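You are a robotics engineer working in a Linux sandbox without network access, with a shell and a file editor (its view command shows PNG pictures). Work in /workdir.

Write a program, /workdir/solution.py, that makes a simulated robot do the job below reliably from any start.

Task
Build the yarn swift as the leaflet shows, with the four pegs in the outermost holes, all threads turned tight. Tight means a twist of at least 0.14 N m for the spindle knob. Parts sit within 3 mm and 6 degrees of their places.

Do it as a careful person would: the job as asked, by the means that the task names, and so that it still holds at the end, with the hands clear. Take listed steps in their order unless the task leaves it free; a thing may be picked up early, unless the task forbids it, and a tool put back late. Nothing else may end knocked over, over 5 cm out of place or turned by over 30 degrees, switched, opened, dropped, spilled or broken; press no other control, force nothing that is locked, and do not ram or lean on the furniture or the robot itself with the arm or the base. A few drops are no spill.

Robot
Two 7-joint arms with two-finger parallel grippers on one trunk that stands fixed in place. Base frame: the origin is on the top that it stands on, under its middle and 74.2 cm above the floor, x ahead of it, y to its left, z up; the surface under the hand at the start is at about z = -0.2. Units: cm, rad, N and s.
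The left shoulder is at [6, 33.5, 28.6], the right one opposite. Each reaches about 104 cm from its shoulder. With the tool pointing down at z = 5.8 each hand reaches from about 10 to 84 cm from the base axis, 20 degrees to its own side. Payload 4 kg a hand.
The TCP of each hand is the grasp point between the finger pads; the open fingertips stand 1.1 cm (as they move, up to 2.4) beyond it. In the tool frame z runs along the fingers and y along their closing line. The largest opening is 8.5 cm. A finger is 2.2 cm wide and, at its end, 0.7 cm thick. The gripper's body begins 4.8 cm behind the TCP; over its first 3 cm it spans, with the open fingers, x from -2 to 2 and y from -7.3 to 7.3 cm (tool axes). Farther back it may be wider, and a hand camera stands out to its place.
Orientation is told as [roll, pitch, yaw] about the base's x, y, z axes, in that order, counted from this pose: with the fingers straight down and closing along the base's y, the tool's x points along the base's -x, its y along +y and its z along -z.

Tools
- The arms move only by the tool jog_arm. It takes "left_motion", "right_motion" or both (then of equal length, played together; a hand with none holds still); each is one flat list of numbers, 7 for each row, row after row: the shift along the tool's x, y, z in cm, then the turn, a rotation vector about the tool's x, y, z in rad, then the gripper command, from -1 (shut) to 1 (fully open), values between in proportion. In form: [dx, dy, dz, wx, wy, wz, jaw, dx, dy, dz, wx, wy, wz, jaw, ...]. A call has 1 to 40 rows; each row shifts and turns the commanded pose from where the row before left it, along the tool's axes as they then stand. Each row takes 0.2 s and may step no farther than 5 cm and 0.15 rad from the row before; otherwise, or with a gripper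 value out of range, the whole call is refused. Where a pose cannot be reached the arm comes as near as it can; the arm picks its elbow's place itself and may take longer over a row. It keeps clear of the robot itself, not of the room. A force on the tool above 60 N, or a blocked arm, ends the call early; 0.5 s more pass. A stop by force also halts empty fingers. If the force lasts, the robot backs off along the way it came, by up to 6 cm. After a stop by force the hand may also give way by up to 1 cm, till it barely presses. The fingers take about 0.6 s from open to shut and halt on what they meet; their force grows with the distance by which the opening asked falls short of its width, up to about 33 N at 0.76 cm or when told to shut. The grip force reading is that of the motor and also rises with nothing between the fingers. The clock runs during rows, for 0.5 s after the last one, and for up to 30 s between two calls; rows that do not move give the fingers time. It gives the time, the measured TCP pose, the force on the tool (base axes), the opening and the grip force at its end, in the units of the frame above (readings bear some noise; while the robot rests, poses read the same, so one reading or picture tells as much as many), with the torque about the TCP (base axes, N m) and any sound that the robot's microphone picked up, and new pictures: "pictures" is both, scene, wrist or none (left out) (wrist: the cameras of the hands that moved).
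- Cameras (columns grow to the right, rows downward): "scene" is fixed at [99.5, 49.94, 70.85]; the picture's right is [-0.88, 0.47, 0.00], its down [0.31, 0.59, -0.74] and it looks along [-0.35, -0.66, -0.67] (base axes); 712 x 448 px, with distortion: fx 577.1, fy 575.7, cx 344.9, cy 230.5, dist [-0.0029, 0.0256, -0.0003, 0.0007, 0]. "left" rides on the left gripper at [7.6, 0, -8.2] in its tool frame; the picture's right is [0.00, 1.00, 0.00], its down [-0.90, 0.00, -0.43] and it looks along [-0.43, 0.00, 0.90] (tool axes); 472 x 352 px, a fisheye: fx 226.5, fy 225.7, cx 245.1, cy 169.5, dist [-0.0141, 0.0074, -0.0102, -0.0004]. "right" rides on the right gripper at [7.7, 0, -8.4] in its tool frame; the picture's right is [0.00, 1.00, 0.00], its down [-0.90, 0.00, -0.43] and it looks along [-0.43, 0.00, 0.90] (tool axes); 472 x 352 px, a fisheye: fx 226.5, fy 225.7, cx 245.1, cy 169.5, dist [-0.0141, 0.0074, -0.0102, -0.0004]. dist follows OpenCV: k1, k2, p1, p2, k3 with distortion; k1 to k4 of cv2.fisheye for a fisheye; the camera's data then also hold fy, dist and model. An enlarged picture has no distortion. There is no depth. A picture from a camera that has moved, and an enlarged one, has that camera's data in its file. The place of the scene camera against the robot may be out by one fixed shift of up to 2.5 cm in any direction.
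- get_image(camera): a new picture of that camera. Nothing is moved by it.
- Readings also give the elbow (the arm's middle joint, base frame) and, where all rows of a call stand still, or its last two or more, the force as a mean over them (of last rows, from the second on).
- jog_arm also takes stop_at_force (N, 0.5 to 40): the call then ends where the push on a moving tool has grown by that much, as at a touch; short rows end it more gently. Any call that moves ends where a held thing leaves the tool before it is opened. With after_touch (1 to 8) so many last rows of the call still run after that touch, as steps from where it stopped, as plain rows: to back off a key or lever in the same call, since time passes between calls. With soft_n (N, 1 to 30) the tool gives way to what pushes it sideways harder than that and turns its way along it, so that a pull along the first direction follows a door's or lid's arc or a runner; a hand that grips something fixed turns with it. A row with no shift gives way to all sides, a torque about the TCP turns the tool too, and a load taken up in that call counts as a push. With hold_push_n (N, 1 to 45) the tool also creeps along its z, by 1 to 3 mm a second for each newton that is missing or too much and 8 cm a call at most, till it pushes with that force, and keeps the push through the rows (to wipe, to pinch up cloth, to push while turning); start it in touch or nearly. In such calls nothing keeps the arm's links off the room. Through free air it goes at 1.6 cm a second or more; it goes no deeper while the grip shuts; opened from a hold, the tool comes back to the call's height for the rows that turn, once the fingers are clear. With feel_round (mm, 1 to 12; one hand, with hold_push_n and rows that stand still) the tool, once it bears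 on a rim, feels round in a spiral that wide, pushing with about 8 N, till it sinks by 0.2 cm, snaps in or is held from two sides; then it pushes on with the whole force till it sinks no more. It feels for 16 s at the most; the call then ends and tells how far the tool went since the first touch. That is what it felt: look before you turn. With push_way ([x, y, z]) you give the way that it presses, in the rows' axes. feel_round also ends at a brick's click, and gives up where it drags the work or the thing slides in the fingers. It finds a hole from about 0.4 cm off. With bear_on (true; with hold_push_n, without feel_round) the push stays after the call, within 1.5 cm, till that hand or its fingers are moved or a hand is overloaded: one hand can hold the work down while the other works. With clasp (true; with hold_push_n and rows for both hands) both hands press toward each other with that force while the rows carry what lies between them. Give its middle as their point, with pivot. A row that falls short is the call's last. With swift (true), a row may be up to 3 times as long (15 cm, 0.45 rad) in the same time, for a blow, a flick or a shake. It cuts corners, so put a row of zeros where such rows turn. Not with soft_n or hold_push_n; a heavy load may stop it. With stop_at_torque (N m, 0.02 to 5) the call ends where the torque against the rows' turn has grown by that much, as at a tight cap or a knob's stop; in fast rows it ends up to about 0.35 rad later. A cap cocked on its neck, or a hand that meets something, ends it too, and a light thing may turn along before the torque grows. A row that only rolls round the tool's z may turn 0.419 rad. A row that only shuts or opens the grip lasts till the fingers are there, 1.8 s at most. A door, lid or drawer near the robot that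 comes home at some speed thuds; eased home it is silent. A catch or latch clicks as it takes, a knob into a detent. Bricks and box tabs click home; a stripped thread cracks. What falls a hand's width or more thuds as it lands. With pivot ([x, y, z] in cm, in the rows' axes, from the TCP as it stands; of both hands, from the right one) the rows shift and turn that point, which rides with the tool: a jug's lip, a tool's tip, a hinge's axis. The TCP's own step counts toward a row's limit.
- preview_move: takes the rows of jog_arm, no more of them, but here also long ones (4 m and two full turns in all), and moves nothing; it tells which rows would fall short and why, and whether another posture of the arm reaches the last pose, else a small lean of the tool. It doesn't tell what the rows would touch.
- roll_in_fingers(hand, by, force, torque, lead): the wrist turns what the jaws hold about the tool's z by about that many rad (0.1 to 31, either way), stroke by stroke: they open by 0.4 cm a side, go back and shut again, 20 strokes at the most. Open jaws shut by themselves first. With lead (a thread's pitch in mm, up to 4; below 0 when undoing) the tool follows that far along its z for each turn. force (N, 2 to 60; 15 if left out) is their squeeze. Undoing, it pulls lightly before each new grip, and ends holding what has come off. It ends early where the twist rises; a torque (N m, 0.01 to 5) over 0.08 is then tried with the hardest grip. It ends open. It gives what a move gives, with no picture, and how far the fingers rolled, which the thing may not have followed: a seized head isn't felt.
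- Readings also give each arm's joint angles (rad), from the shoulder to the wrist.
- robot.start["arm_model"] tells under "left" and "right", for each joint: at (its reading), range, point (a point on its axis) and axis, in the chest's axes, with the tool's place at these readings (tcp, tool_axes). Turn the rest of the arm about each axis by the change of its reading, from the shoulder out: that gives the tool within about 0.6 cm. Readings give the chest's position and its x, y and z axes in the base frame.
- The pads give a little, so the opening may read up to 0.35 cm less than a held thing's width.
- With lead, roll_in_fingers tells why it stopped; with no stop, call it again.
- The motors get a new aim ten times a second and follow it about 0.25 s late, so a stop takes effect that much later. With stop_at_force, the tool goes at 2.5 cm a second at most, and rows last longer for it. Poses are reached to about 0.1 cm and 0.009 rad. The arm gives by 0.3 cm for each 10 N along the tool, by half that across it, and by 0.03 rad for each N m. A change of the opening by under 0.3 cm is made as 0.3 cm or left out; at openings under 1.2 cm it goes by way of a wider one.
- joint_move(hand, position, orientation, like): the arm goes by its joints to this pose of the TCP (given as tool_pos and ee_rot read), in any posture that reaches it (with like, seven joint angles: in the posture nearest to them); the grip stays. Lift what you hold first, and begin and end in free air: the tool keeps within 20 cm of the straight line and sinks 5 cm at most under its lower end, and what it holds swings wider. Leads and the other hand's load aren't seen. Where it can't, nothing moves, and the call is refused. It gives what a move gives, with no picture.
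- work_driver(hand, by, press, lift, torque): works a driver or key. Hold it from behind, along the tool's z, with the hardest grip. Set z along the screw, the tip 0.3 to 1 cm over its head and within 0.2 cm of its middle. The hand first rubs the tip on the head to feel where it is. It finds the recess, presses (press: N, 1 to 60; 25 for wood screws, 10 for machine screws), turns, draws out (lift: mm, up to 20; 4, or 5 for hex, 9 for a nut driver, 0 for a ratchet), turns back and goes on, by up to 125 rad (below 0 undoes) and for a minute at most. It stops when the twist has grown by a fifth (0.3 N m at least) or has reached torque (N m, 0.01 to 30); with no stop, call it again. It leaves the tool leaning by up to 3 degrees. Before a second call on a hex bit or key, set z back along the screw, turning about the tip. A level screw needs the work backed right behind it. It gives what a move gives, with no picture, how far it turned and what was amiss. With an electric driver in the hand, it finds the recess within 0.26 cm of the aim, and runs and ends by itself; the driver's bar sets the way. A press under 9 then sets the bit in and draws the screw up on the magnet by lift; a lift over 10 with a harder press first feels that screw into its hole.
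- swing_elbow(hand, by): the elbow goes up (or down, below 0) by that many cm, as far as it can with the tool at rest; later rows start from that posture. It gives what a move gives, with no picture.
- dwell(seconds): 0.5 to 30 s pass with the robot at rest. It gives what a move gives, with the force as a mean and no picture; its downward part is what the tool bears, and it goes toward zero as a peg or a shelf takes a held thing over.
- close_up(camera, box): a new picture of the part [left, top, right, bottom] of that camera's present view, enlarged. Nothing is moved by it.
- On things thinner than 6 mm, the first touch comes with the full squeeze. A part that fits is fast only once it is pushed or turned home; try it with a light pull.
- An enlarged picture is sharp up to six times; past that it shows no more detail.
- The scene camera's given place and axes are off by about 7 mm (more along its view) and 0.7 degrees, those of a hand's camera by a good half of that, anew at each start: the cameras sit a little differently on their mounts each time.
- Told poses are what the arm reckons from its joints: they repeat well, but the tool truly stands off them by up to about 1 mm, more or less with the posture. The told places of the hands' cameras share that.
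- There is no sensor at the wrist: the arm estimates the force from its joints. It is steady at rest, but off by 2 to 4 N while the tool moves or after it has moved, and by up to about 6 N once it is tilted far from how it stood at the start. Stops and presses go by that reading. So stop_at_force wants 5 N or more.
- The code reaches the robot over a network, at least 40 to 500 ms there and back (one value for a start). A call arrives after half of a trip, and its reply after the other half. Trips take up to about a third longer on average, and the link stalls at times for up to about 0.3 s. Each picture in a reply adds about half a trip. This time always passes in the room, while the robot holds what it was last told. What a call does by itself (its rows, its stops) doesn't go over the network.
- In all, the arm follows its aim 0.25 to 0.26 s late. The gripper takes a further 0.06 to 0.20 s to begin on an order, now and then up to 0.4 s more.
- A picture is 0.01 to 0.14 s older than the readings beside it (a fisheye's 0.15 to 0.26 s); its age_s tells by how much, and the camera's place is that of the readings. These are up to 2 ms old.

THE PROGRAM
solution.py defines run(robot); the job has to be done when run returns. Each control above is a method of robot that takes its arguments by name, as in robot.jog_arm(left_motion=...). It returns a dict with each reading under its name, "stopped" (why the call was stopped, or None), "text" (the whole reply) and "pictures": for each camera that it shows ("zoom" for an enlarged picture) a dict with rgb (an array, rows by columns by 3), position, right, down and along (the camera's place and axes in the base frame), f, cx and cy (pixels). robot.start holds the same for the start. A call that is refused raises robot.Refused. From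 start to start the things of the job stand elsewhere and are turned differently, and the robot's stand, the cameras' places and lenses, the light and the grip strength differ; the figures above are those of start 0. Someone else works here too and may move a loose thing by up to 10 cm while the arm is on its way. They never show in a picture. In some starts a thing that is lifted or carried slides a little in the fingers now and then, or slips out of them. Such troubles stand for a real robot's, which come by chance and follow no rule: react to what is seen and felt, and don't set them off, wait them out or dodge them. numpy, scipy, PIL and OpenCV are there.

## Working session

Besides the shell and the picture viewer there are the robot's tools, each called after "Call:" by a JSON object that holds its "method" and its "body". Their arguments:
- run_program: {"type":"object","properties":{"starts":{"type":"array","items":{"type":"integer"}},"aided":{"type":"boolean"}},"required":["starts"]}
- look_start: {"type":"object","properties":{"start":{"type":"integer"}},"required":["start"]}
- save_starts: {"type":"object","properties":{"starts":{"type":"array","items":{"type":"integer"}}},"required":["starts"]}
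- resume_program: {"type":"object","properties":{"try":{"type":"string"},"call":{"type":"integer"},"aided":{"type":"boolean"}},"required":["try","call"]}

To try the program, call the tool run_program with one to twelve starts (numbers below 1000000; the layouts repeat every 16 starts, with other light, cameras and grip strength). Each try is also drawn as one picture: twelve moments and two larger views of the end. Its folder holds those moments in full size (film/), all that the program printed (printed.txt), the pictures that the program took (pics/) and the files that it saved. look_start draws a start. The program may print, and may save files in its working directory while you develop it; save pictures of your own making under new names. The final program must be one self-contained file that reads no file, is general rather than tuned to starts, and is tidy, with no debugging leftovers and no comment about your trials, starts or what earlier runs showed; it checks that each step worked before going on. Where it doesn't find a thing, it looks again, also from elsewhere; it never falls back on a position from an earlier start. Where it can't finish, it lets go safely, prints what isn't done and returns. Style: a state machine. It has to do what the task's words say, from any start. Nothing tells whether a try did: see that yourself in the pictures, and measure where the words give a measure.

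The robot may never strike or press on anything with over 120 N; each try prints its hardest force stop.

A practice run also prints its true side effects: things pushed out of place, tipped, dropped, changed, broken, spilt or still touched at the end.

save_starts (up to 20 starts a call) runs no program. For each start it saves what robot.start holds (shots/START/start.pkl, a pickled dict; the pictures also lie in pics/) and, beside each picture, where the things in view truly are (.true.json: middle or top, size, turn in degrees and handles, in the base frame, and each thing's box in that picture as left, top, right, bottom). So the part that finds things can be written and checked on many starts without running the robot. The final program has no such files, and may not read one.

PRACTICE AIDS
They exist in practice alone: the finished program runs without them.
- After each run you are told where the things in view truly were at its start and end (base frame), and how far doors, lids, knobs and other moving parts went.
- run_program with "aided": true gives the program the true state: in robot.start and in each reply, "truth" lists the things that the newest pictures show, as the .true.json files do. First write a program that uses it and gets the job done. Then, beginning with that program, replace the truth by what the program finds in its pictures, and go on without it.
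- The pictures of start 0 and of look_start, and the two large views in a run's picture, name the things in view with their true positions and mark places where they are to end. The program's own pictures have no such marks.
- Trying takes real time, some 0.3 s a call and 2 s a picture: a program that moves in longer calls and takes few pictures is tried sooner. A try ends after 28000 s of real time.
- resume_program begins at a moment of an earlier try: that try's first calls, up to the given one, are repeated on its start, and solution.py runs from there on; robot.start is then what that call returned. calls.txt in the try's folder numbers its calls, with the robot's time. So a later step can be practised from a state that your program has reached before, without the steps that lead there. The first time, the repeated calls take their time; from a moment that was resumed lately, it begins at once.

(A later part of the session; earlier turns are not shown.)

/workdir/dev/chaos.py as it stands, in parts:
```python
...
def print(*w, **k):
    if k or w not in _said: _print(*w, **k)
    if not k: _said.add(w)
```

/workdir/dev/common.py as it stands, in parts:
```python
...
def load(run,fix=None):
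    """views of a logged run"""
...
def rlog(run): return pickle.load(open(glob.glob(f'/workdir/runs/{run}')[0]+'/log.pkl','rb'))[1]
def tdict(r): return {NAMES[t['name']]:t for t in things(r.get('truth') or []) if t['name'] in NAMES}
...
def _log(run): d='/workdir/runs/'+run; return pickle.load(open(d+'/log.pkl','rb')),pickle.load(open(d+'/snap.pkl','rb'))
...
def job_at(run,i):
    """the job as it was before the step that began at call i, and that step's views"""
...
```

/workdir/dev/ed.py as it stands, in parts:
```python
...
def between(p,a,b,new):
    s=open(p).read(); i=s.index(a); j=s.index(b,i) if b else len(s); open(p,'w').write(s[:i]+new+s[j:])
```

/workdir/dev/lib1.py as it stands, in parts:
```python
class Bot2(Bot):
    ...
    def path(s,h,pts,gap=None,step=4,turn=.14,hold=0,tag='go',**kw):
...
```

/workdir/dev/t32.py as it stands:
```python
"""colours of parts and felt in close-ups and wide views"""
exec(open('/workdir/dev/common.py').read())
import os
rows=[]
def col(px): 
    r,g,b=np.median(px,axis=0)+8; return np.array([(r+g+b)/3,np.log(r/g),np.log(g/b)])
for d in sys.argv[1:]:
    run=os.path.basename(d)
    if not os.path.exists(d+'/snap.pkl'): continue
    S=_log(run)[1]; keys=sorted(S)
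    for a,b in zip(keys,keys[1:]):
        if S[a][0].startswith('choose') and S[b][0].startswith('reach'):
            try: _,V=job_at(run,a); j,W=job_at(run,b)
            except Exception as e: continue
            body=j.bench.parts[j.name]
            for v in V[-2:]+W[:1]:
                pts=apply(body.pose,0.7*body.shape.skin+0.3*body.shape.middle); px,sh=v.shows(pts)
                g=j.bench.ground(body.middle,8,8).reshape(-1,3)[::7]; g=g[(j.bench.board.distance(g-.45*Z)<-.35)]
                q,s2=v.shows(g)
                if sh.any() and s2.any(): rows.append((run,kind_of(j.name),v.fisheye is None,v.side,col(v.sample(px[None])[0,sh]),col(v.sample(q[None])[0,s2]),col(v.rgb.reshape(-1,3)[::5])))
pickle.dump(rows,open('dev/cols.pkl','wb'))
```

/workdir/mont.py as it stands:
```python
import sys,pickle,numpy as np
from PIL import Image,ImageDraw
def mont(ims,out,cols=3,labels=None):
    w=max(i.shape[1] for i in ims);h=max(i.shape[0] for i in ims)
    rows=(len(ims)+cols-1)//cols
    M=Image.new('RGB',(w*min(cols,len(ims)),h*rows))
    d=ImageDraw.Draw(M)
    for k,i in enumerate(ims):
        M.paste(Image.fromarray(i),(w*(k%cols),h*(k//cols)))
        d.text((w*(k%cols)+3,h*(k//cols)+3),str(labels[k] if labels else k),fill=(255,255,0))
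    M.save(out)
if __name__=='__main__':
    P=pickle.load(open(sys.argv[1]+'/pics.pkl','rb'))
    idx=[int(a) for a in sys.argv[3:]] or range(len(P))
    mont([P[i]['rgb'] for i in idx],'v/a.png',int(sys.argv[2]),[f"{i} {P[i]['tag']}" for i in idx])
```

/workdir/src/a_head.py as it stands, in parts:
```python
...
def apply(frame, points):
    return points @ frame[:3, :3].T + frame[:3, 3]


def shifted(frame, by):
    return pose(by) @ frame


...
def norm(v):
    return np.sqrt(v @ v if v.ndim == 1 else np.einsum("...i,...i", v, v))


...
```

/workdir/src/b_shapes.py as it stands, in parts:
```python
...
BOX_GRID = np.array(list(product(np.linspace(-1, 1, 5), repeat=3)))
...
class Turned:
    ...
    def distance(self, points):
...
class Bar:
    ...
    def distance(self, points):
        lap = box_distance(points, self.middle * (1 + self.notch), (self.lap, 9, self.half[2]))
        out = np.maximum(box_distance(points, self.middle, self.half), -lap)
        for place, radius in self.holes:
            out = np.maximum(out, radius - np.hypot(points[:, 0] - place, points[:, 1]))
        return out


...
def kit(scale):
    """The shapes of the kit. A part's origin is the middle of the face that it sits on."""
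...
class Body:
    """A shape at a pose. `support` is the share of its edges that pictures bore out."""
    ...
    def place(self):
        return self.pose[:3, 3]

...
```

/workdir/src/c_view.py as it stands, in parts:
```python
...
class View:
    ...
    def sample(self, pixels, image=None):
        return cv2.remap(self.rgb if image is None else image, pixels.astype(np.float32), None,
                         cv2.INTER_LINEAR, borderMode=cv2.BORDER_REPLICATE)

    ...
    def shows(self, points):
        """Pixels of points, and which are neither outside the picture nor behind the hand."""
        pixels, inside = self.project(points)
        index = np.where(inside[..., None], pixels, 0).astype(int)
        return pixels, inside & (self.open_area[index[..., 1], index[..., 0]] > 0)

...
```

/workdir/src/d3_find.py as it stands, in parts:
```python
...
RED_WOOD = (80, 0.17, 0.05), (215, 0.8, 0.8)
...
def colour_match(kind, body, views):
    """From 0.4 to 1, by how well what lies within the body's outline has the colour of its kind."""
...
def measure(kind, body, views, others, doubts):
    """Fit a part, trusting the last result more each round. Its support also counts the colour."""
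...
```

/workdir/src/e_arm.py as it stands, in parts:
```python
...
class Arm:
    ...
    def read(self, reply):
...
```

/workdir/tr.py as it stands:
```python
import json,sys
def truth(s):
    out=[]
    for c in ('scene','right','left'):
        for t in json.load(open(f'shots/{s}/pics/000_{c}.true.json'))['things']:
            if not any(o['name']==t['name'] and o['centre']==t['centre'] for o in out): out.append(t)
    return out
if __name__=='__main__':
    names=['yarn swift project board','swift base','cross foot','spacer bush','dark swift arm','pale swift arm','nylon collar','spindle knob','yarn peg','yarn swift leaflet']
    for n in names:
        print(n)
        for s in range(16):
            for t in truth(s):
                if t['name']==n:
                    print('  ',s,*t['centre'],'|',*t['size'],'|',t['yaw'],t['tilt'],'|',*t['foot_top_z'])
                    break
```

```bash
cd /workdir && cat > dev/x.py <<'E'
import pickle,numpy as np
np.set_printoptions(precision=2,suppress=True,linewidth=200)
rows=pickle.load(open('dev/cols.pkl','rb'))
for run in sorted({r[0] for r in rows}):
    R=[r for r in rows if r[0]==run and r[1]=='collar'][-2:]
    print(run[4:],*[f"{'Z' if r[2] else 'W'}{r[3][0]} {r[4]} felt {r[5]}" for r in R])
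for k in sorted({r[1] for r in rows}):
  for z in (1,0):
    R=[r for r in rows if r[1]==k and r[2]==z]
    a=np.array([r[4] for r in R]); f=np.array([r[5] for r in R]); rel=np.c_[np.log(a[:,0]/f[:,0]),a[:,1:]-f[:,1:]]
    print(k,z,len(R),np.percentile(a,[0,5,50,95,100],axis=0).T.round(2).tolist()); print('     rel',np.percentile(rel,[0,5,50,95,100],axis=0).T.round(2).tolist())
E
python3 dev/x.py
```

```text
start14 Zr [238.34  -0.05   0.01] felt [104.37  -0.23  -0.1 ] Wr [209.54  -0.09   0.09] felt [122.65  -0.2   -0.09]
start4 Zl [240.69   0.06   0.03] felt [113.03  -0.09  -0.1 ] Wl [224.94   0.08   0.1 ] felt [124.12  -0.1   -0.04]
start5 Zl [260.73   0.     0.  ] felt [121.24  -0.19  -0.05] Wl [243.06   0.01   0.03] felt [134.81  -0.16  -0.1 ]
start0 Zr [203.51   0.04   0.04] felt [99.51 -0.13 -0.07] Wr [201.38  -0.04   0.09] felt [114.42  -0.17  -0.02]
start1 Zr [230.49  -0.04   0.09] felt [107.3   -0.23   0.03] Wl [172.87   0.04   0.1 ] felt [84.85 -0.13  0.01]
start10
start11 Zr [197.44  -0.06   0.15] felt [111.83  -0.24   0.01] Wr [197.32   0.04   0.15] felt [98.33 -0.09  0.06]
start12 Zl [221.74  -0.04   0.1 ] felt [117.45  -0.18  -0.05] Wl [241.81   0.02   0.15] felt [124.4   -0.08   0.  ]
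start13 Zl [249.28  -0.     0.11] felt [100.01  -0.21  -0.09] Wl [253.1    0.     0.09] felt [111.72  -0.11  -0.08]
start2 Zl [141.49   0.01   0.08] felt [103.63  -0.19  -0.07] Wl [200.82  -0.07   0.08] felt [114.    -0.23  -0.06]
start3 Zl [178.62   0.04   0.11] felt [92.26 -0.15 -0.05] Wl [243.52  -0.01   0.1 ] felt [113.2   -0.18   0.02]
start6 Zr [246.19  -0.03   0.03] felt [99.17 -0.22 -0.09] Wr [256.59   0.01   0.02] felt [126.85  -0.17  -0.16]
start7 Zr [205.63   0.03   0.03] felt [103.64  -0.2   -0.07] Wr [206.17  -0.06   0.13] felt [116.89  -0.25   0.02]
start8 Zr [155.64   0.02   0.03] felt [76.77 -0.16 -0.1 ] Wr [157.33   0.07   0.14] felt [76.04 -0.13 -0.02]
start9 Zr [166.54  -0.09   0.17] felt [108.93  -0.25   0.05] Wr [244.62  -0.01   0.09] felt [133.47  -0.17   0.03]
start10 Zr [239.96   0.05   0.05] felt [115.87  -0.15  -0.04] Wr [254.61   0.     0.09] felt [124.61  -0.2    0.01]
start12 Zl [260.21  -0.     0.  ] felt [118.24  -0.19  -0.06] Wl [250.62   0.     0.12] felt [128.14  -0.09   0.  ]
start13 Zl [124.77  -0.02   0.11] felt [91.22 -0.22 -0.09] Wl [211.57   0.03   0.08] felt [96.27 -0.12 -0.07]
start14 Zr [251.3   -0.06   0.02] felt [103.87  -0.23  -0.09] Wr [212.23  -0.09   0.08] felt [123.5   -0.2   -0.08]
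start15 Zl [181.45   0.01   0.13] felt [91.44 -0.17 -0.02] Wl [158.49  -0.02   0.18] felt [94.   -0.15  0.04]
start34 Zl [198.31   0.12   0.01] felt [96.78 -0.07 -0.08] Wl [201.21   0.09   0.09] felt [111.5   -0.09   0.  ]
start35 Zl [228.24   0.05   0.14] felt [106.5   -0.15   0.02] Wl [197.58  -0.02   0.11] felt [110.44  -0.23  -0.01]
start4 Zl [259.97   0.01   0.  ] felt [115.95  -0.09  -0.1 ] Wl [238.31   0.05   0.1 ] felt [128.27  -0.1   -0.03]
start42 Zl [154.16   0.04   0.09] felt [93.25 -0.15 -0.03] Wr [203.63   0.05   0.02] felt [99.6  -0.13 -0.09]
start47 Zl [243.91   0.02   0.1 ] felt [87.8  -0.16  0.  ] Wl [209.53   0.04   0.16] felt [101.16  -0.14   0.04]
start5 Zl [259.57  -0.     0.01] felt [126.51  -0.2   -0.05] Wl [226.98   0.     0.04] felt [128.52  -0.17  -0.11]
start6 Zr [242.46  -0.04   0.04] felt [106.76  -0.23  -0.08] Wr [244.21   0.04   0.02] felt [118.5   -0.16  -0.16]
start48 Zr [251.27  -0.     0.1 ] felt [114.47  -0.16   0.01] Wr [224.3    0.02   0.14] felt [113.46  -0.11   0.02]
start49 Zr [247.02   0.01   0.11] felt [96.37 -0.16  0.01] Wl [224.68  -0.02   0.08] felt [94.91 -0.19 -0.01]
start51 Zl [251.12   0.03   0.08] felt [106.14  -0.1    0.  ] Wl [256.4    0.     0.05] felt [124.33  -0.16   0.05]
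start55 Zr [185.29  -0.06   0.06] felt [91.82 -0.27 -0.05] Wr [202.35  -0.03   0.07] felt [102.21  -0.22  -0.02]
start56
start57 Zr [187.37   0.1    0.1 ] felt [91.6  -0.1  -0.07] Wr [202.95   0.     0.18] felt [98.62 -0.17  0.01]
start60 Zl [230.65   0.02   0.04] felt [108.61  -0.07  -0.09] Wl [194.3    0.05   0.12] felt [107.56  -0.1   -0.03]
start61 Zl [240.56   0.03   0.13] felt [129.38  -0.13   0.01] Wl [240.43   0.02   0.24] felt [142.06  -0.11   0.08]
bush 1 84 [[71.18, 83.49, 122.95, 165.06, 174.69], [0.04, 0.07, 0.14, 0.25, 0.28], [-0.02, 0.02, 0.14, 0.26, 0.33]]
     rel [[-0.52, -0.33, 0.06, 0.34, 0.4], [0.2, 0.23, 0.3, 0.4, 0.42], [0.08, 0.09, 0.16, 0.31, 0.35]]
bush 0 39 [[29.83, 36.39, 61.83, 115.3, 138.48], [0.05, 0.08, 0.18, 0.28, 0.33], [0.02, 0.04, 0.16, 0.28, 0.41]]
     rel [[-1.39, -1.09, -0.66, 0.02, 0.52], [0.16, 0.21, 0.34, 0.42, 0.44], [0.05, 0.09, 0.18, 0.27, 0.28]]
collar 1 88 [[102.11, 138.19, 230.57, 260.65, 261.55], [-0.09, -0.06, 0.0, 0.1, 0.12], [-0.01, 0.0, 0.05, 0.13, 0.17]]
     rel [[-0.08, 0.33, 0.76, 0.94, 1.02], [0.06, 0.09, 0.18, 0.22, 0.25], [-0.01, 0.05, 0.11, 0.18, 0.21]]
collar 0 44 [[77.66, 157.5, 221.6, 254.76, 256.59], [-0.15, -0.08, 0.0, 0.08, 0.09], [0.0, 0.02, 0.09, 0.18, 0.24]]
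     rel [[-0.11, 0.52, 0.69, 0.81, 0.86], [-0.01, 0.09, 0.16, 0.2, 0.21], [-0.01, 0.03, 0.12, 0.18, 0.19]]
cross foot 1 92 [[98.7, 114.67, 161.05, 192.95, 200.45], [0.18, 0.19, 0.32, 0.44, 0.48], [0.02, 0.05, 0.23, 0.42, 0.46]]
     rel [[0.08, 0.13, 0.31, 0.48, 0.54], [0.25, 0.35, 0.48, 0.58, 0.62], [0.05, 0.1, 0.19, 0.37, 0.49]]
cross foot 0 46 [[98.98, 108.49, 149.07, 177.88, 209.09], [-0.08, 0.28, 0.37, 0.51, 0.54], [0.05, 0.13, 0.25, 0.41, 0.51]]
     rel [[-0.03, 0.16, 0.34, 0.45, 0.53], [-0.09, 0.36, 0.45, 0.57, 0.63], [-0.11, 0.11, 0.25, 0.42, 0.47]]
dark arm 1 100 [[78.05, 105.62, 126.26, 159.2, 173.88], [0.02, 0.08, 0.17, 0.25, 0.29], [0.01, 0.05, 0.13, 0.26, 0.31]]
     rel [[-0.15, -0.06, 0.07, 0.21, 0.27], [0.19, 0.21, 0.29, 0.35, 0.39], [0.03, 0.04, 0.12, 0.19, 0.2]]
dark arm 0 50 [[95.21, 99.91, 123.91, 139.29, 150.02], [0.08, 0.09, 0.17, 0.27, 0.28], [0.04, 0.07, 0.15, 0.26, 0.29]]
     rel [[-0.18, -0.08, 0.09, 0.25, 0.31], [0.12, 0.17, 0.28, 0.34, 0.37], [-0.02, -0.0, 0.12, 0.18, 0.2]]
knob 1 120 [[124.63, 181.74, 244.47, 262.9, 263.0], [-0.1, -0.04, 0.0, 0.09, 0.28], [-0.05, -0.0, 0.1, 0.61, 1.09]]
     rel [[0.18, 0.48, 0.73, 0.98, 1.19], [-0.19, 0.04, 0.17, 0.27, 0.52], [-0.13, 0.01, 0.13, 0.7, 1.09]]
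knob 0 60 [[130.47, 147.58, 204.13, 237.93, 252.22], [-0.08, -0.04, 0.08, 0.23, 0.32], [0.12, 0.28, 0.62, 0.96, 1.02]]
     rel [[0.15, 0.32, 0.58, 0.81, 0.98], [-0.13, 0.08, 0.23, 0.37, 0.44], [0.08, 0.23, 0.62, 0.94, 0.99]]
pale arm 1 76 [[167.61, 181.52, 232.37, 249.61, 253.75], [-0.04, -0.02, 0.05, 0.17, 0.19], [0.11, 0.15, 0.25, 0.42, 0.46]]
     rel [[0.38, 0.44, 0.55, 0.72, 0.77], [0.08, 0.09, 0.23, 0.32, 0.35], [0.15, 0.19, 0.29, 0.41, 0.51]]
pale arm 0 38 [[177.28, 180.26, 217.02, 241.24, 244.3], [-0.04, 0.0, 0.05, 0.2, 0.22], [0.21, 0.23, 0.31, 0.47, 0.54]]
     rel [[0.36, 0.4, 0.55, 0.65, 0.7], [0.08, 0.09, 0.24, 0.33, 0.36], [0.23, 0.25, 0.33, 0.42, 0.51]]
peg 1 226 [[59.67, 68.43, 92.91, 122.59, 193.32], [0.27, 0.3, 0.38, 0.51, 0.61], [0.11, 0.24, 0.4, 0.65, 0.72]]
     rel [[-0.56, -0.47, -0.26, 0.04, 0.18], [0.04, 0.11, 0.43, 0.58, 0.69], [0.08, 0.2, 0.42, 0.64, 0.71]]
peg 0 113 [[63.06, 69.45, 90.31, 121.32, 146.31], [0.23, 0.26, 0.42, 0.54, 0.57], [0.11, 0.22, 0.42, 0.61, 0.7]]
     rel [[-0.44, -0.39, -0.24, -0.04, 0.04], [0.35, 0.4, 0.52, 0.62, 0.66], [0.17, 0.19, 0.43, 0.56, 0.6]]
```

```bash
cd /workdir && export OMP_NUM_THREADS=1 OPENBLAS_NUM_THREADS=1; cat > dev/t33.py <<'E'
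"""confusion: fit each kind to close-ups of its look-alikes"""
exec(open('/workdir/dev/common.py').read())
import os
rows=[]
G=[('bush','collar','knob'),('dark arm','pale arm')]
def col(body,V):
    out=[]
    for v in V:
        px,sh=v.shows(apply(body.pose,0.7*body.shape.skin+0.3*body.shape.middle)); r,g,b=np.median(v.sample(px[None])[0,sh],axis=0)+8; out.append([(r+g+b)/3,np.log(r/g),np.log(g/b)])
    return np.array(out)
for d in sys.argv[1:]:
    run=os.path.basename(d)
    if not os.path.exists(d+'/snap.pkl'): continue
    S=_log(run)[1]; keys=sorted(S); done=set()
    for a,b in zip(keys,keys[1:]):
        if S[a][0].startswith('choose') and S[b][0].startswith('reach'):
            name=S[b][1]['name']; g=[g for g in G if name in g]
            if not g or name in done: continue
            done.add(name)
            try: _,V=job_at(run,a); j,W=job_at(run,b)
            except Exception as e: continue
            body=j.bench.parts[name]; V=V[-2:]; oth=[j.bench.board]
            for k in g[0]:
                sh=j.bench.kit[k]; f=[]
                for dz in {0,body.shape.top-sh.top}:
                    x=measure(k,Body(sh,shifted(body.pose,dz*Z)),V,oth,(.5,.3,.15)); c=colour_match(k,x,V); f.append((x.support/c,c,x.place[2]-body.place[2],col(x,V)))
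                rows.append((run,name,k,*max(f,key=lambda e:e[0])))
pickle.dump(rows,open('dev/conf.pkl','wb'))
for n,k in sorted({r[1:3] for r in rows}):
    a=np.array([r[3:6] for r in rows if r[1:3]==(n,k)])
    print(f'{n:9}as {k:9}',len(a),'edge',np.percentile(a[:,0],[0,50,100]).round(2),'colour',np.percentile(a[:,1],[0,10,50,100]).round(2),'both',np.percentile(a[:,0]*a[:,1],[0,50,100]).round(2),'dz',np.median(a[:,2]).round(1))
E
time python3 dev/t33.py runs/02*
```

```text
bush     as bush      35 edge [0.43 0.66 0.75] colour [0.95 0.98 1.   1.  ] both [0.43 0.66 0.75] dz 0.0
bush     as collar    35 edge [0.14 0.36 0.42] colour [0.4  0.4  0.4  0.62] both [0.06 0.14 0.22] dz 2.0
bush     as knob      35 edge [0.35 0.44 0.54] colour [0.93 1.   1.   1.  ] both [0.35 0.44 0.54] dz 0.2
collar   as bush      33 edge [0.38 0.45 0.5 ] colour [0.4  0.4  0.4  0.79] both [0.15 0.18 0.37] dz -1.8
collar   as collar    33 edge [0.45 0.6  0.7 ] colour [0.93 0.98 1.   1.  ] both [0.45 0.59 0.7 ] dz 0.1
collar   as knob      33 edge [0.4 0.5 0.6] colour [0.95 1.   1.   1.  ] both [0.4 0.5 0.6] dz -1.5
dark arm as dark arm  35 edge [0.41 0.51 0.64] colour [0.96 1.   1.   1.  ] both [0.4  0.51 0.64] dz -0.0
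dark arm as pale arm  35 edge [0.37 0.48 0.6 ] colour [0.4  0.42 0.51 0.8 ] both [0.18 0.23 0.41] dz -0.0
knob     as bush      33 edge [0.19 0.27 0.32] colour [0.4  0.4  0.4  0.64] both [0.08 0.11 0.18] dz -0.4
knob     as collar    33 edge [0.13 0.21 0.23] colour [0.4  0.68 0.91 1.  ] both [0.05 0.17 0.22] dz 1.5
knob     as knob      33 edge [0.42 0.51 0.58] colour [0.88 1.   1.   1.  ] both [0.42 0.5  0.58] dz -0.1
pale arm as dark arm  34 edge [0.33 0.5  0.65] colour [0.4  0.4  0.41 0.93] both [0.14 0.22 0.53] dz 0.1
pale arm as pale arm  34 edge [0.38 0.59 0.77] colour [0.99 1.   1.   1.  ] both [0.38 0.59 0.77] dz 0.1
real	1m23.312s
user	1m20.946s
sys	0m1.280s
```

```bash
cd /workdir && export OMP_NUM_THREADS=1 OPENBLAS_NUM_THREADS=1; cp -r src bak/src_026; sed -i 's/pts=apply(body.pose,0.7\*body.shape.skin+0.3\*body.shape.middle)/pts=body.shape.middle+.75*body.shape.half*BOX_GRID; pts=apply(body.pose,pts[body.shape.distance(pts)<0])/' dev/t32.py; python3 dev/t32.py runs/02* ; cat > dev/x.py <<'E'
import pickle,numpy as np
np.set_printoptions(precision=2,suppress=True,linewidth=200)
rows=pickle.load(open('dev/cols.pkl','rb'))
for k in sorted({r[1] for r in rows}):
  for z in (1,0):
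    R=[r for r in rows if r[1]==k and r[2]==z]
    a=np.array([r[4] for r in R]); f=np.array([r[6] for r in R]); a=np.c_[a,np.log(a[:,0]/f[:,0])]
    print(k,z,len(R),np.percentile(a,[0,5,50,95,100],axis=0).T.round(2).tolist())
E
python3 dev/x.py; cat dev/t18.py
```

```text
bush 1 84 [[73.74, 78.77, 123.8, 167.99, 179.28], [0.02, 0.06, 0.15, 0.27, 0.33], [-0.02, 0.02, 0.14, 0.31, 0.38], [-0.49, -0.38, 0.08, 0.35, 0.41]]
bush 0 39 [[43.04, 70.24, 125.91, 163.41, 169.65], [0.02, 0.07, 0.14, 0.25, 0.28], [-0.02, 0.04, 0.15, 0.21, 0.32], [-0.77, -0.23, 0.24, 0.59, 0.75]]
collar 1 88 [[173.41, 211.45, 258.37, 262.87, 262.96], [-0.08, -0.05, 0.0, 0.08, 0.1], [-0.06, -0.03, 0.0, 0.07, 0.1], [0.6, 0.69, 0.87, 1.0, 1.09]]
collar 0 44 [[77.38, 166.16, 232.43, 258.39, 261.94], [-0.15, -0.09, 0.0, 0.08, 0.1], [-0.0, 0.01, 0.09, 0.18, 0.18], [-0.14, 0.55, 0.71, 0.83, 0.92]]
cross foot 1 92 [[97.32, 115.16, 158.92, 189.81, 198.21], [0.19, 0.22, 0.33, 0.44, 0.51], [0.03, 0.05, 0.24, 0.44, 0.5], [-0.04, 0.17, 0.4, 0.64, 0.84]]
cross foot 0 46 [[91.63, 97.71, 142.8, 168.8, 204.35], [-0.13, 0.3, 0.42, 0.52, 0.56], [0.12, 0.14, 0.3, 0.43, 0.58], [0.07, 0.18, 0.44, 0.6, 0.66]]
dark arm 1 100 [[76.92, 104.2, 127.76, 156.07, 176.24], [-0.01, 0.09, 0.16, 0.27, 0.3], [0.01, 0.04, 0.13, 0.27, 0.3], [-0.16, -0.13, 0.08, 0.45, 0.65]]
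dark arm 0 50 [[61.8, 95.86, 123.58, 146.62, 159.7], [0.02, 0.05, 0.18, 0.28, 0.3], [0.05, 0.07, 0.14, 0.27, 0.3], [-0.41, -0.04, 0.12, 0.31, 0.39]]
knob 1 120 [[122.22, 184.03, 243.47, 262.78, 262.98], [-0.08, -0.04, 0.0, 0.09, 0.28], [-0.05, -0.0, 0.11, 0.67, 1.09], [0.01, 0.51, 0.68, 0.99, 1.18]]
knob 0 60 [[131.73, 134.97, 200.93, 236.72, 246.64], [-0.07, -0.03, 0.09, 0.24, 0.32], [0.2, 0.3, 0.63, 0.94, 1.02], [-0.02, 0.24, 0.58, 0.82, 0.94]]
pale arm 1 76 [[164.59, 179.95, 230.53, 247.73, 252.91], [-0.04, -0.02, 0.05, 0.18, 0.19], [0.12, 0.16, 0.26, 0.43, 0.47], [0.36, 0.44, 0.58, 0.78, 0.85]]
pale arm 0 38 [[153.99, 179.61, 218.54, 243.37, 245.78], [-0.04, 0.0, 0.05, 0.22, 0.26], [0.2, 0.21, 0.3, 0.46, 0.54], [0.41, 0.42, 0.59, 0.73, 0.76]]
peg 1 226 [[63.72, 72.06, 96.65, 125.72, 159.24], [0.27, 0.31, 0.39, 0.51, 0.59], [0.12, 0.24, 0.41, 0.63, 0.68], [-0.61, -0.43, -0.26, -0.01, 0.16]]
peg 0 113 [[66.11, 72.62, 95.96, 123.45, 142.37], [0.23, 0.29, 0.43, 0.56, 0.59], [0.1, 0.21, 0.42, 0.57, 0.69], [-0.44, -0.32, -0.18, -0.02, 0.14]]
exec(open('dev/common.py').read())
import os
for d in sorted(glob.glob('runs/019_*'))[int(sys.argv[1])::2]:
    run=os.path.basename(d); st=int(run.split('start')[1])
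    V,B,s=ran(run); T={NAMES[t['name']]:t for t in truth(st%16) if t['name'] in NAMES}
    W=[v for v in V if not isinstance(v.tag,tuple)]; b=Bench(Body(kit(s)['board'],B),s)
    note=lambda*a:0
    fb,fs=find_board(W[:14],B[2,3],0.); fb4,_=find_board(load(run)[:4],.5,.4)
    out=[f'{st} board {norm(fb.place-B[:3,3]):.2f} {fs/s:.3f} {norm(fb4.place-B[:3,3]):.1f} {fb.pose[:3,0]@B[:3,0]:.0f}']
    for n,f in zip(PEGS,b.rack_places()): b.parts[n]=Body(b.kit['peg'],f)
    t=time.time()
    for n in ('base','pale arm','dark arm','cross foot','collar','bush','knob'):
        f=sightings(n,b.kit[n],W,b.ground(B[:3,3],50,24),b.without(n))
        good=[x for x in f if norm(x.middle-T[n]['centre'])<1]; bad=[x.support for x in f if norm(x.middle-T[n]['centre'])>2]+[0]
        b.parts[n]=f[0]; out.append(f"{n[:4]} {good[0].support if good else 0:.2f}/{bad[0]:.2f}")
    print(*out,round(time.time()-t),sep=' | ')
```

```bash
cd /workdir && export OMP_NUM_THREADS=1 OPENBLAS_NUM_THREADS=1; cat > /tmp/e.py <<'E'
exec(open('/workdir/dev/ed.py').read())
between('src/d3_find.py','RED_WOOD = ','def measure(','''RED_WOOD = (80, 0.14, 0.0), (215, 0.8, 0.8)
DARK_WOOD = (25, 0.0, -0.05), (160, 0.45, 0.42)
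COLOURS = {
    "base": RED_WOOD, "cross foot": RED_WOOD, "dark arm": DARK_WOOD, "bush": DARK_WOOD,
    "pale arm": ((175, -0.08, 0.05), (270, 0.28, 0.6)),
    "collar": ((175, -0.16, -0.12), (270, 0.16, 0.3)),
    "knob": ((100, -0.12, -0.1), (270, 0.4, 1.2)),
    "peg": ((45, 0.2, 0.08), (180, 0.8, 0.9)),
}


def colour_match(kind, body, views):
    """From 0.4 to 1, by how well what lies within the body's outline has the colour of its kind."""
    points, matches = body.shape.middle + 0.75 * body.shape.half * BOX_GRID, []
    points = apply(body.pose, points[body.shape.distance(points) < 0])
    for view in views:
        pixels, shown = view.shows(points)
        if shown.any():
            red, green, blue = np.median(view.sample(pixels[None])[0, shown], axis=0) + 8
            colour = np.array([(red + green + blue) / 3, np.log(red / green), np.log(green / blue)])
            matches.append(np.exp(-norm((colour - np.clip(colour, *COLOURS[kind])) / (35, 0.08, 0.08)) ** 2))
    return 0.4 + 0.6 * np.mean(matches or 0)


''')
E
cat dev/ed.py; python3 /tmp/e.py; grep -n "def measure" src/d3_find.py; python3 dev/t33.py runs/02*; cat > dev/x.py <<'E'
exec(open('/workdir/dev/common.py').read())
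j,V=job_at('026_start56',251)
print([colour_match('collar',j.bench.parts['collar'],[v]) for v in V[2:7]])
E
python3 dev/x.py; ls -d runs/019_* | wc -l
```

```text
def edit(p,*pairs):
    s=open(p).read()
    for a,b in pairs:
        assert s.count(a)==1,(p,a,s.count(a)); s=s.replace(a,b)
    open(p,'w').write(s)
def between(p,a,b,new):
    s=open(p).read(); i=s.index(a); j=s.index(b,i) if b else len(s); open(p,'w').write(s[:i]+new+s[j:])
115:def measure(kind, body, views, others, doubts):
bush     as bush      35 edge [0.43 0.66 0.75] colour [0.92 0.97 1.   1.  ] both [0.43 0.66 0.75] dz 0.0
bush     as collar    35 edge [0.14 0.36 0.42] colour [0.4  0.41 0.56 0.94] both [0.06 0.19 0.35] dz 2.0
bush     as knob      35 edge [0.35 0.44 0.54] colour [0.84 0.9  1.   1.  ] both [0.33 0.43 0.54] dz 0.2
collar   as bush      33 edge [0.38 0.45 0.5 ] colour [0.4  0.4  0.4  0.84] both [0.15 0.18 0.39] dz -1.8
collar   as collar    33 edge [0.45 0.6  0.7 ] colour [1. 1. 1. 1.] both [0.45 0.6  0.7 ] dz 0.1
collar   as knob      33 edge [0.4 0.5 0.6] colour [1. 1. 1. 1.] both [0.4 0.5 0.6] dz -1.5
dark arm as dark arm  35 edge [0.41 0.51 0.64] colour [0.93 1.   1.   1.  ] both [0.38 0.51 0.64] dz -0.0
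dark arm as pale arm  35 edge [0.37 0.48 0.6 ] colour [0.4  0.42 0.51 0.82] both [0.18 0.23 0.39] dz -0.0
knob     as bush      33 edge [0.19 0.27 0.32] colour [0.4  0.4  0.4  0.74] both [0.08 0.11 0.21] dz -0.4
knob     as collar    33 edge [0.13 0.21 0.23] colour [0.4 0.7 1.  1. ] both [0.05 0.2  0.23] dz 1.5
knob     as knob      33 edge [0.42 0.51 0.58] colour [1. 1. 1. 1.] both [0.42 0.51 0.58] dz -0.1
pale arm as dark arm  34 edge [0.33 0.5  0.65] colour [0.4  0.4  0.41 0.95] both [0.15 0.22 0.54] dz 0.1
pale arm as pale arm  34 edge [0.38 0.59 0.77] colour [0.97 1.   1.   1.  ] both [0.38 0.59 0.77] dz 0.1
[np.float64(1.0), np.float64(1.0), np.float64(1.0), np.float64(1.0), np.float64(1.0)]
6
```

```bash
cd /workdir && export OMP_NUM_THREADS=1 OPENBLAS_NUM_THREADS=1; grep -n "screw_on" runs/026_start55/notes.txt; awk '/screw_on/{f=1} f' runs/026_start55/notes.txt | head -50 | cut -c1-150
```

```text
166:== 279 screw_on knob
== 279 screw_on knob
stroke -2.33 -2.25 [0.077 0.003 0.832] 3.08
torque 0.01
stroke -2.41 -2.29 [ 0.147  0.133 -0.598] 3.08
torque -0.11
stroke -2.4 -2.25 [ 0.137 -0.067 -0.838] 3.08
torque 0.0
stroke -2.41 -2.25 [ 0.137  0.043 -1.138] 3.04
torque 0.05
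stroke -2.4 -2.21 [ 0.087 -0.017 -0.948] 3.04
torque 0.02
stroke -2.4 -2.2 [ 0.097 -0.167 -0.848] 3.04
torque 0.0
stroke -2.4 -2.2 [ 0.097 -0.157 -0.958] 3.08
torque 0.02
stroke -2.4 -2.19 [ 0.067 -0.287 -1.028] 3.04
torque 0.07
stroke -2.4 -2.19 [ 0.087 -0.127 -0.848] 3.08
torque 0.03
stroke -2.41 -2.19 [ 0.077 -0.107 -1.058] 3.08
torque 0.04
stroke 1.01 0.86 [ 0.137 -0.057 -0.848] 3.08
torque 0.37
stroke 2.05 1.79 [ 0.097 -0.067 -1.028] 3.08
torque 0.42
swift base [55.862  6.541  0.573] -2.8 0.17
inspect base [55.735  6.536  4.861] 0.0 -> [55.573  5.92   4.6  ] 0.1 0.12
inspect base [57.005 19.33   5.29 ] 0.32 -> [69.582  6.476  4.336] 0.02 0.22
inspect base [69.582  6.476  4.336] 0.22 -> [55.908  4.928  4.856] 0.02 0.22
SETBACK the base is nowhere in sight
== 396 recover knob
== 396 choose knob
swift base [55.834  6.543  0.573] -3.0 0.19
inspect base [55.735  6.536  4.861] 0.0 -> [55.592  5.912  4.568] 0.1 0.12
inspect base [56.971 19.407  5.18 ] 0.31 -> [69.61   6.691  4.539] 0.07 0.18
inspect base [69.61   6.691  4.539] 0.18 -> [55.94   4.912  4.903] 0.02 0.22
inspect base [72.933  3.363  2.675] 0.23 -> [76.664  8.274  2.206] 0.12 0.07
SETBACK the base is nowhere in sight
== 435 recover knob
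== 435 choose knob
swift base [55.86   6.519  0.573] -3.0 0.19
SETBACK lost
== 439 recover knob
== 439 choose knob
swift base [55.858  6.604  0.573] -3.3 0.19
SETBACK lost
== 443 recover knob
== 443 choose knob
swift base [55.862  6.554  0.573] -3.0 0.17
SETBACK lost
```

```bash
cd /workdir && export OMP_NUM_THREADS=1 OPENBLAS_NUM_THREADS=1; for r in runs/02[46]_*; do echo -n "$(basename $r): "; grep "^stroke" $r/notes.txt | sed 's/\[ */[/' | awk '{printf "%.1f ", $6}' ; echo; done; diff bak/src_024/h_job.py src/h_job.py | grep -n screw; cat > dev/x.py <<'E'
exec(open('/workdir/dev/common.py').read())
log=rlog('026_start55')
for i,(n,kw,r,tag) in list(enumerate(log,1))[276:310]:
    if 'time_s' not in r or n in('close_up','get_image'): continue
    if n=='jog_arm': h='left' if 'left_motion' in kw else 'right'
    T=tdict(r)
    print(i,n[:4],len(kw.get(h+'_motion',[]))//7,kw.get('hold_push_n'),r[h+'_tool_pos'][2],r[h+'_finger_gap'],r[h+'_force'],[(T[k]['centre'][2],T[k]['yaw']) for k in('knob','collar','dark arm') if k in T],(r['stopped'] or '')[:30])
E
python3 dev/x.py
```

```text
024_start10: 0.9 -0.5 -0.4 -0.6 -0.5 -0.4 -0.6 -0.6 -0.4 -0.5 -0.6 -0.4 -0.6 -0.6 -0.6 
024_start12: 0.5 -0.3 -0.4 -0.7 -0.6 -0.6 -0.4 -0.7 -0.5 
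024_start13: 0.8 -0.3 -0.5 -0.4 -0.7 -0.4 -0.6 -0.5 -0.7 -0.5 -0.3 
024_start14: 0.8 -0.2 -0.2 -0.6 -0.5 -0.7 -0.5 -0.8 -0.7 -0.4 -0.5 -0.5 -0.4 -0.5 -0.4 
024_start15: 0.9 -0.6 -0.4 -0.5 -0.4 -0.6 -0.4 -0.5 -0.5 -0.4 -0.6 -0.4 -0.3 
024_start34: 0.7 -0.4 -0.6 -0.4 -0.6 -0.5 -0.7 -0.7 -0.7 -0.6 -0.4 -0.5 
024_start35: 0.9 -0.4 -0.6 -0.4 -0.6 -0.6 -0.4 -0.7 -0.6 -0.5 -0.4 
024_start4: 0.5 -0.6 -0.5 -0.5 -0.4 -0.5 -0.5 -0.6 -0.5 -0.3 -0.4 -0.5 -0.5 
024_start42: 0.8 -0.5 -0.7 -0.7 -0.6 -0.5 -0.7 -0.6 -0.5 -0.5 -0.5 -0.4 
024_start47: 0.9 -0.4 -0.5 -0.6 -0.4 -0.5 -0.5 -0.3 -0.4 -0.6 -0.4 
024_start5: 0.8 -0.5 -0.7 -0.6 -0.5 -0.4 -0.7 -0.5 -0.8 -0.4 
024_start6: 0.6 -0.7 -0.7 -0.7 -0.6 -0.5 -0.4 -0.6 -0.5 -0.7 -0.5 
026_start48: 0.5 -0.9 -0.8 -0.9 -0.8 -0.9 -0.7 -0.8 -0.9 
026_start49: 0.3 -0.9 -0.8 -0.9 -0.7 -0.8 -1.0 -0.6 -0.9 -0.8 
026_start51: 0.6 -0.6 -0.7 -0.7 -0.7 -0.8 -0.8 -0.9 -0.6 -0.6 
026_start55: 0.8 -0.6 -0.8 -1.1 -0.9 -0.8 -1.0 -1.0 -0.8 -1.1 -0.8 -1.0 
026_start56: 
026_start57: 
026_start60: 0.5 -0.8 -0.8 -0.8 -0.6 -0.6 -0.5 -0.5 -0.5 -0.5 -0.6 -0.6 -0.7 
026_start61: 0.8 -0.6 -0.6 -0.6 -0.7 -0.7 -0.7 -0.8 -0.9 -0.6 -0.7 -0.8 
12:<             arm.screw(axis, stroke, 0.135, 6, stop_at_torque=0.25)
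13:<             arm.screw(axis, 0.13, 0.04, 8)
18:>             arm.screw(axis, 0.15 if snug else arm.twist(arm.aim) + WRIST_RANGE, 0.135, 9, stop_at_torque=0.25)
19:>             arm.screw(axis, 0.13, 0.04, 11)
277 jog_ 3 None 12.79 3.08 [1.3, 1.9, -1.0] [(11.2, 18.0), (7.4, 175.0), (6.1, -41.0)] 
278 jog_ 2 None 12.31 3.08 [0.7, 1.1, -0.9] [(10.7, 18.0), (7.4, 175.0), (6.1, -41.0)] 
279 jog_ 10 None 11.55 3.08 [-0.6, 0.8, 1.3] [(10.0, 18.0), (7.4, 175.0), (6.1, -41.0)] stopped in row 9 (right hand):
280 jog_ 20 9 11.51 3.08 [-3.5, 3.0, 8.5] [(9.9, -105.0), (7.4, 175.0), (6.1, -41.0)] 
281 jog_ 7 11 11.51 3.08 [-3.3, 0.6, 8.1] [(9.9, -112.0), (7.4, 175.0), (6.1, -41.0)] 
282 dwel 0 None 11.51 3.08 [-3.2, 0.6, 8.0] [(9.9, -112.0), (7.4, 175.0), (6.1, -41.0)] 
283 jog_ 1 None 11.51 4.72 [-0.3, 0.6, -1.1] [(9.9, -112.0), (7.4, 175.0), (6.1, -41.0)] 
284 dwel 0 None 11.51 4.72 [-0.3, 0.5, -1.1] [(9.9, -112.0), (7.4, 175.0), (6.1, -41.0)] 
285 jog_ 35 None 10.04 4.72 [-0.9, -0.6, 0.0] [(9.9, -112.0), (7.4, 175.0), (6.1, -41.0)] 
286 jog_ 1 None 10.17 3.08 [-0.1, 1.6, 1.2] [(9.9, -112.0), (7.4, 175.0), (6.1, -41.0)] 
287 jog_ 38 9 10.08 3.08 [-3.5, -0.8, 8.7] [(9.8, -15.0), (7.4, 175.0), (6.1, -41.0)] 
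288 jog_ 7 11 10.08 3.08 [-4.3, -2.8, 10.2] [(9.8, -22.0), (7.4, 175.0), (6.1, -41.0)] 
289 dwel 0 None 10.08 3.08 [-4.1, -2.6, 10.2] [(9.8, -22.0), (7.4, 175.0), (6.1, -41.0)] 
290 jog_ 1 None 10.05 4.68 [0.9, -1.8, -2.0] [(9.8, -22.0), (7.4, 175.0), (6.1, -41.0)] 
291 dwel 0 None 10.06 4.68 [0.9, -1.6, -1.9] [(9.8, -22.0), (7.4, 175.0), (6.1, -41.0)] 
292 jog_ 35 None 9.95 4.68 [0.2, 0.8, -1.3] [(9.8, -22.0), (7.4, 175.0), (6.1, -41.0)] 
293 jog_ 1 None 9.94 3.08 [0.1, 1.2, -1.2] [(9.8, -22.0), (7.4, 175.0), (6.1, -41.0)] 
294 jog_ 38 9 9.84 3.08 [-2.7, -3.3, 8.8] [(9.8, 74.0), (7.4, 175.0), (6.1, -41.0)] 
295 jog_ 7 11 9.84 3.08 [-4.0, -2.1, 11.4] [(9.7, 68.0), (7.4, 175.0), (6.1, -41.0)] 
296 dwel 0 None 9.84 3.08 [-3.8, -1.9, 11.1] [(9.7, 68.0), (7.4, 175.0), (6.1, -41.0)] 
297 jog_ 1 None 9.84 4.68 [0.3, 1.7, -1.4] [(9.8, 68.0), (7.4, 175.0), (6.1, -41.0)] 
298 dwel 0 None 9.84 4.68 [0.3, 1.7, -1.4] [(9.8, 68.0), (7.4, 175.0), (6.1, -41.0)] 
299 jog_ 35 None 9.64 4.68 [-2.2, 0.9, -0.8] [(9.8, 68.0), (7.4, -163.0), (6.1, -18.0)] 
300 jog_ 1 None 9.65 3.04 [-2.1, 1.1, -0.7] [(9.8, 68.0), (7.4, -163.0), (6.1, -18.0)] 
301 jog_ 38 9 9.54 3.04 [-1.0, -2.3, 9.8] [(9.7, 164.0), (7.4, -163.0), (6.1, -18.0)] 
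302 jog_ 7 11 9.54 3.04 [-2.1, -3.4, 12.2] [(9.7, 158.0), (7.4, -163.0), (6.1, -18.0)] 
303 dwel 0 None 9.54 3.04 [-1.9, -3.3, 12.1] [(9.7, 158.0), (7.4, -163.0), (6.1, -18.0)] 
304 jog_ 1 None 9.53 4.68 [0.5, 1.0, 0.7] [(9.7, 158.0), (7.4, -163.0), (6.1, -18.0)] 
305 dwel 0 None 9.54 4.68 [0.6, 1.0, 0.6] [(9.7, 158.0), (7.4, -163.0), (6.1, -18.0)] 
306 jog_ 35 None 9.81 4.68 [0.3, 0.7, 0.8] [(9.7, 158.0), (7.4, -105.0), (6.1, 40.0)] 
307 jog_ 1 None 9.85 3.08 [0.3, 1.2, 0.7] [(9.7, 157.0), (7.4, -105.0), (6.1, 40.0)] 
308 jog_ 38 9 9.73 3.04 [2.6, -1.8, 8.9] [(9.6, -106.0), (7.4, -106.0), (6.1, 39.0)] 
309 jog_ 7 11 9.73 3.04 [1.1, -0.9, 10.9] [(9.6, -113.0), (7.4, -106.0), (6.1, 39.0)] 
310 dwel 0 None 9.73 3.04 [1.1, -0.9, 10.9] [(9.6, -113.0), (7.4, -106.0), (6.1, 39.0)] 
```

```bash
cd /workdir && export OMP_NUM_THREADS=1 OPENBLAS_NUM_THREADS=1; cat > dev/t34.py <<'E'
"""last calls of the knob's screwing"""
exec(open('/workdir/dev/common.py').read())
log=rlog(sys.argv[1]); out=[]
for i,(n,kw,r,tag) in list(enumerate(log,1)):
    if 'time_s' not in r or n in('close_up','get_image') or not tag.startswith('screw'): continue
    if n=='jog_arm': h='left' if 'left_motion' in kw else 'right'
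    T=tdict(r)
    if r[h+'_finger_gap']<7: out.append(' '.join(map(str,(i,n[:4],len(kw.get(h+'_motion',[]))//7,kw.get('hold_push_n'),r[h+'_tool_pos'][2],r[h+'_finger_gap'],r[h+'_force'],r[h+'_moment'][2],[(T[k]['yaw']) for k in('knob','base','dark arm') if k in T],(r['stopped'] or '')[:30]))))
print('\n'.join(out[-int(sys.argv[2]):]))
E
python3 dev/t34.py 026_start48 26;  python3 dev/t34.py 026_start60 33
```

```text
367 jog_ 7 11 10.1 3.21 [-0.6, -2.7, 12.4] 0.12 [1.0, 93.0, -162.0] 
368 dwel 0 None 10.1 3.21 [-0.6, -2.5, 12.5] 0.12 [1.0, 93.0, -162.0] 
369 jog_ 1 None 10.1 4.83 [1.0, 0.4, 1.2] 0.09 [1.0, 93.0, -162.0] 
370 dwel 0 None 10.1 4.83 [0.9, 0.3, 1.2] 0.09 [1.0, 93.0, -162.0] 
371 jog_ 35 None 10.4 4.83 [0.1, 1.0, 0.9] 0.2 [1.0, 93.0, -160.0] 
372 jog_ 1 None 10.41 3.21 [0.3, 1.2, 1.1] 0.22 [1.0, 93.0, -160.0] 
373 jog_ 38 9 10.31 3.21 [1.3, 0.3, 9.9] 0.06 [98.0, 93.0, -160.0] 
374 jog_ 7 11 10.31 3.21 [-1.4, -0.3, 10.5] 0.14 [91.0, 93.0, -160.0] 
375 dwel 0 None 10.31 3.21 [-1.1, -0.4, 10.4] 0.12 [91.0, 93.0, -160.0] 
376 jog_ 1 None 10.3 4.83 [1.3, 1.3, 0.4] 0.1 [91.0, 93.0, -160.0] 
377 dwel 0 None 10.31 4.83 [1.2, 1.3, 0.4] 0.08 [91.0, 93.0, -160.0] 
378 jog_ 35 None 10.27 4.83 [0.6, -0.3, 1.0] 0.2 [91.0, 93.0, -160.0] 
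379 jog_ 1 None 10.27 3.21 [0.3, 0.0, 1.2] 0.29 [91.0, 93.0, -160.0] 
380 jog_ 38 9 10.19 3.21 [0.0, 1.2, 1.1] 0.34 [-170.0, -57.0, 55.0] stopped in row 38 (right hand)
381 jog_ 7 11 10.18 3.21 [0.2, -0.6, 10.1] 0.75 [-175.0, -63.0, 49.0] 
382 dwel 0 None 10.18 3.21 [0.3, -0.4, 10.1] 0.7 [-176.0, -63.0, 49.0] 
383 jog_ 1 None 10.16 4.83 [0.6, 0.6, 0.3] 0.28 [-176.0, -63.0, 49.0] 
384 dwel 0 None 10.18 4.83 [0.7, 0.6, 0.3] 0.25 [-176.0, -63.0, 49.0] 
385 jog_ 35 None 10.11 4.83 [0.8, 0.9, 0.6] 0.03 [-176.0, -63.0, 50.0] 
386 jog_ 1 None 10.15 3.24 [3.1, 3.1, 0.7] 0.02 [-176.0, -63.0, 49.0] 
387 jog_ 5 9 10.14 3.24 [0.9, 0.9, 1.3] -0.01 [-178.0, -65.0, 44.0] stopped in row 5 (right hand):
388 jog_ 7 11 10.12 3.24 [-0.2, 0.0, 10.2] 0.48 [176.0, -71.0, 40.0] 
389 dwel 0 None 10.12 3.24 [-0.3, 0.1, 10.1] 0.44 [176.0, -71.0, 40.0] 
390 jog_ 1 None 10.1 4.83 [0.1, 0.7, 0.3] 0.07 [176.0, -71.0, 40.0] 
391 dwel 0 None 10.12 4.83 [0.0, 0.7, 0.3] 0.07 [176.0, -71.0, 40.0] 
392 jog_ 2 None 13.79 4.83 [0.9, 0.0, 0.3] 0.06 [176.0, -71.0, 40.0] 
374 jog_ 7 11 10.27 3.12 [-1.2, -1.6, 9.2] 0.32 [-122.0, 82.0, -51.0] 
375 dwel 0 None 10.27 3.12 [-1.1, -1.5, 9.2] 0.25 [-123.0, 82.0, -51.0] 
376 jog_ 1 None 10.26 4.76 [-0.7, -0.8, 0.6] -0.11 [-123.0, 82.0, -51.0] 
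377 dwel 0 None 10.27 4.76 [-0.6, -0.8, 0.8] -0.11 [-123.0, 82.0, -51.0] 
378 jog_ 8 None 10.28 4.76 [0.6, -0.1, 0.5] -0.1 [-123.0, 82.0, -51.0] 
379 jog_ 1 None 10.36 3.16 [1.6, -0.3, 2.6] -0.12 [-123.0, 82.0, -51.0] 
380 jog_ 5 9 10.28 3.21 [0.0, -1.3, 1.7] -0.16 [-120.0, 85.0, -51.0] stopped in row 5 (left hand): 
381 jog_ 7 11 10.25 3.16 [-3.0, -1.4, 10.0] -0.03 [-120.0, 84.0, -51.0] 
382 dwel 0 None 10.25 3.16 [-2.8, -1.0, 9.9] -0.08 [-121.0, 84.0, -51.0] 
383 jog_ 1 None 10.24 4.72 [-0.1, -0.3, 0.8] -0.23 [-121.0, 84.0, -51.0] 
384 dwel 0 None 10.24 4.72 [0.0, -0.3, 1.0] -0.23 [-121.0, 84.0, -51.0] 
385 jog_ 2 None 10.25 4.72 [-1.3, -0.7, 0.0] -0.04 [-121.0, 84.0, -51.0] 
386 jog_ 1 None 10.25 3.21 [-1.8, -0.4, -0.2] -0.08 [-121.0, 84.0, -51.0] 
387 jog_ 5 9 10.18 3.16 [0.1, -1.8, 1.6] -0.1 [-118.0, 86.0, -50.0] stopped in row 5 (left hand): 
388 jog_ 7 11 10.11 3.12 [-4.1, -2.8, 9.0] -0.12 [-118.0, 86.0, -50.0] 
389 dwel 0 None 10.11 3.12 [-3.7, -2.6, 8.9] -0.13 [-118.0, 86.0, -50.0] 
390 jog_ 1 None 10.11 4.68 [-1.7, -1.2, 0.2] -0.14 [-118.0, 86.0, -50.0] 
391 dwel 0 None 10.11 4.68 [-1.1, -1.2, 0.1] -0.14 [-118.0, 86.0, -50.0] 
392 jog_ 3 None 10.23 4.68 [0.2, 0.5, 1.0] -0.11 [-118.0, 86.0, -50.0] 
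393 jog_ 1 None 10.24 3.21 [-0.1, 0.4, 1.6] -0.11 [-118.0, 86.0, -50.0] 
394 jog_ 37 9 10.15 3.12 [-1.9, -0.7, 1.1] -0.22 [-113.0, 91.0, -48.0] stopped in row 6 (left hand): 
395 jog_ 7 11 10.15 3.08 [-1.2, -2.3, 11.2] 0.17 [-115.0, 89.0, -48.0] 
396 dwel 0 None 10.15 3.08 [-1.5, -2.0, 11.1] 0.1 [-116.0, 89.0, -48.0] 
397 jog_ 1 None 10.14 4.72 [0.1, -1.6, 0.3] -0.24 [-116.0, 89.0, -48.0] 
398 dwel 0 None 10.15 4.72 [0.1, -1.2, 0.4] -0.24 [-116.0, 89.0, -48.0] 
399 jog_ 3 None 10.17 4.72 [1.3, 0.1, 0.1] -0.09 [-116.0, 89.0, -48.0] 
400 jog_ 1 None 10.16 3.16 [3.1, 1.3, 0.8] -0.04 [-116.0, 89.0, -48.0] 
401 jog_ 5 9 10.1 3.12 [0.2, 0.8, 6.7] -0.2 [-116.0, 89.0, -48.0] 
402 jog_ 7 11 10.02 3.08 [0.1, 0.0, 8.4] 0.36 [-117.0, 88.0, -48.0] 
403 dwel 0 None 10.01 3.08 [-0.5, 0.0, 8.6] 0.3 [-117.0, 88.0, -48.0] 
404 jog_ 1 None 10.01 4.72 [-0.8, -0.6, 0.8] -0.11 [-117.0, 88.0, -48.0] 
405 dwel 0 None 10.02 4.72 [-0.9, -0.8, 0.7] -0.12 [-117.0, 88.0, -48.0] 
406 jog_ 2 None 13.35 4.72 [-0.1, -2.2, 0.0] -0.14 [-117.0, 88.0, -48.0] 
```

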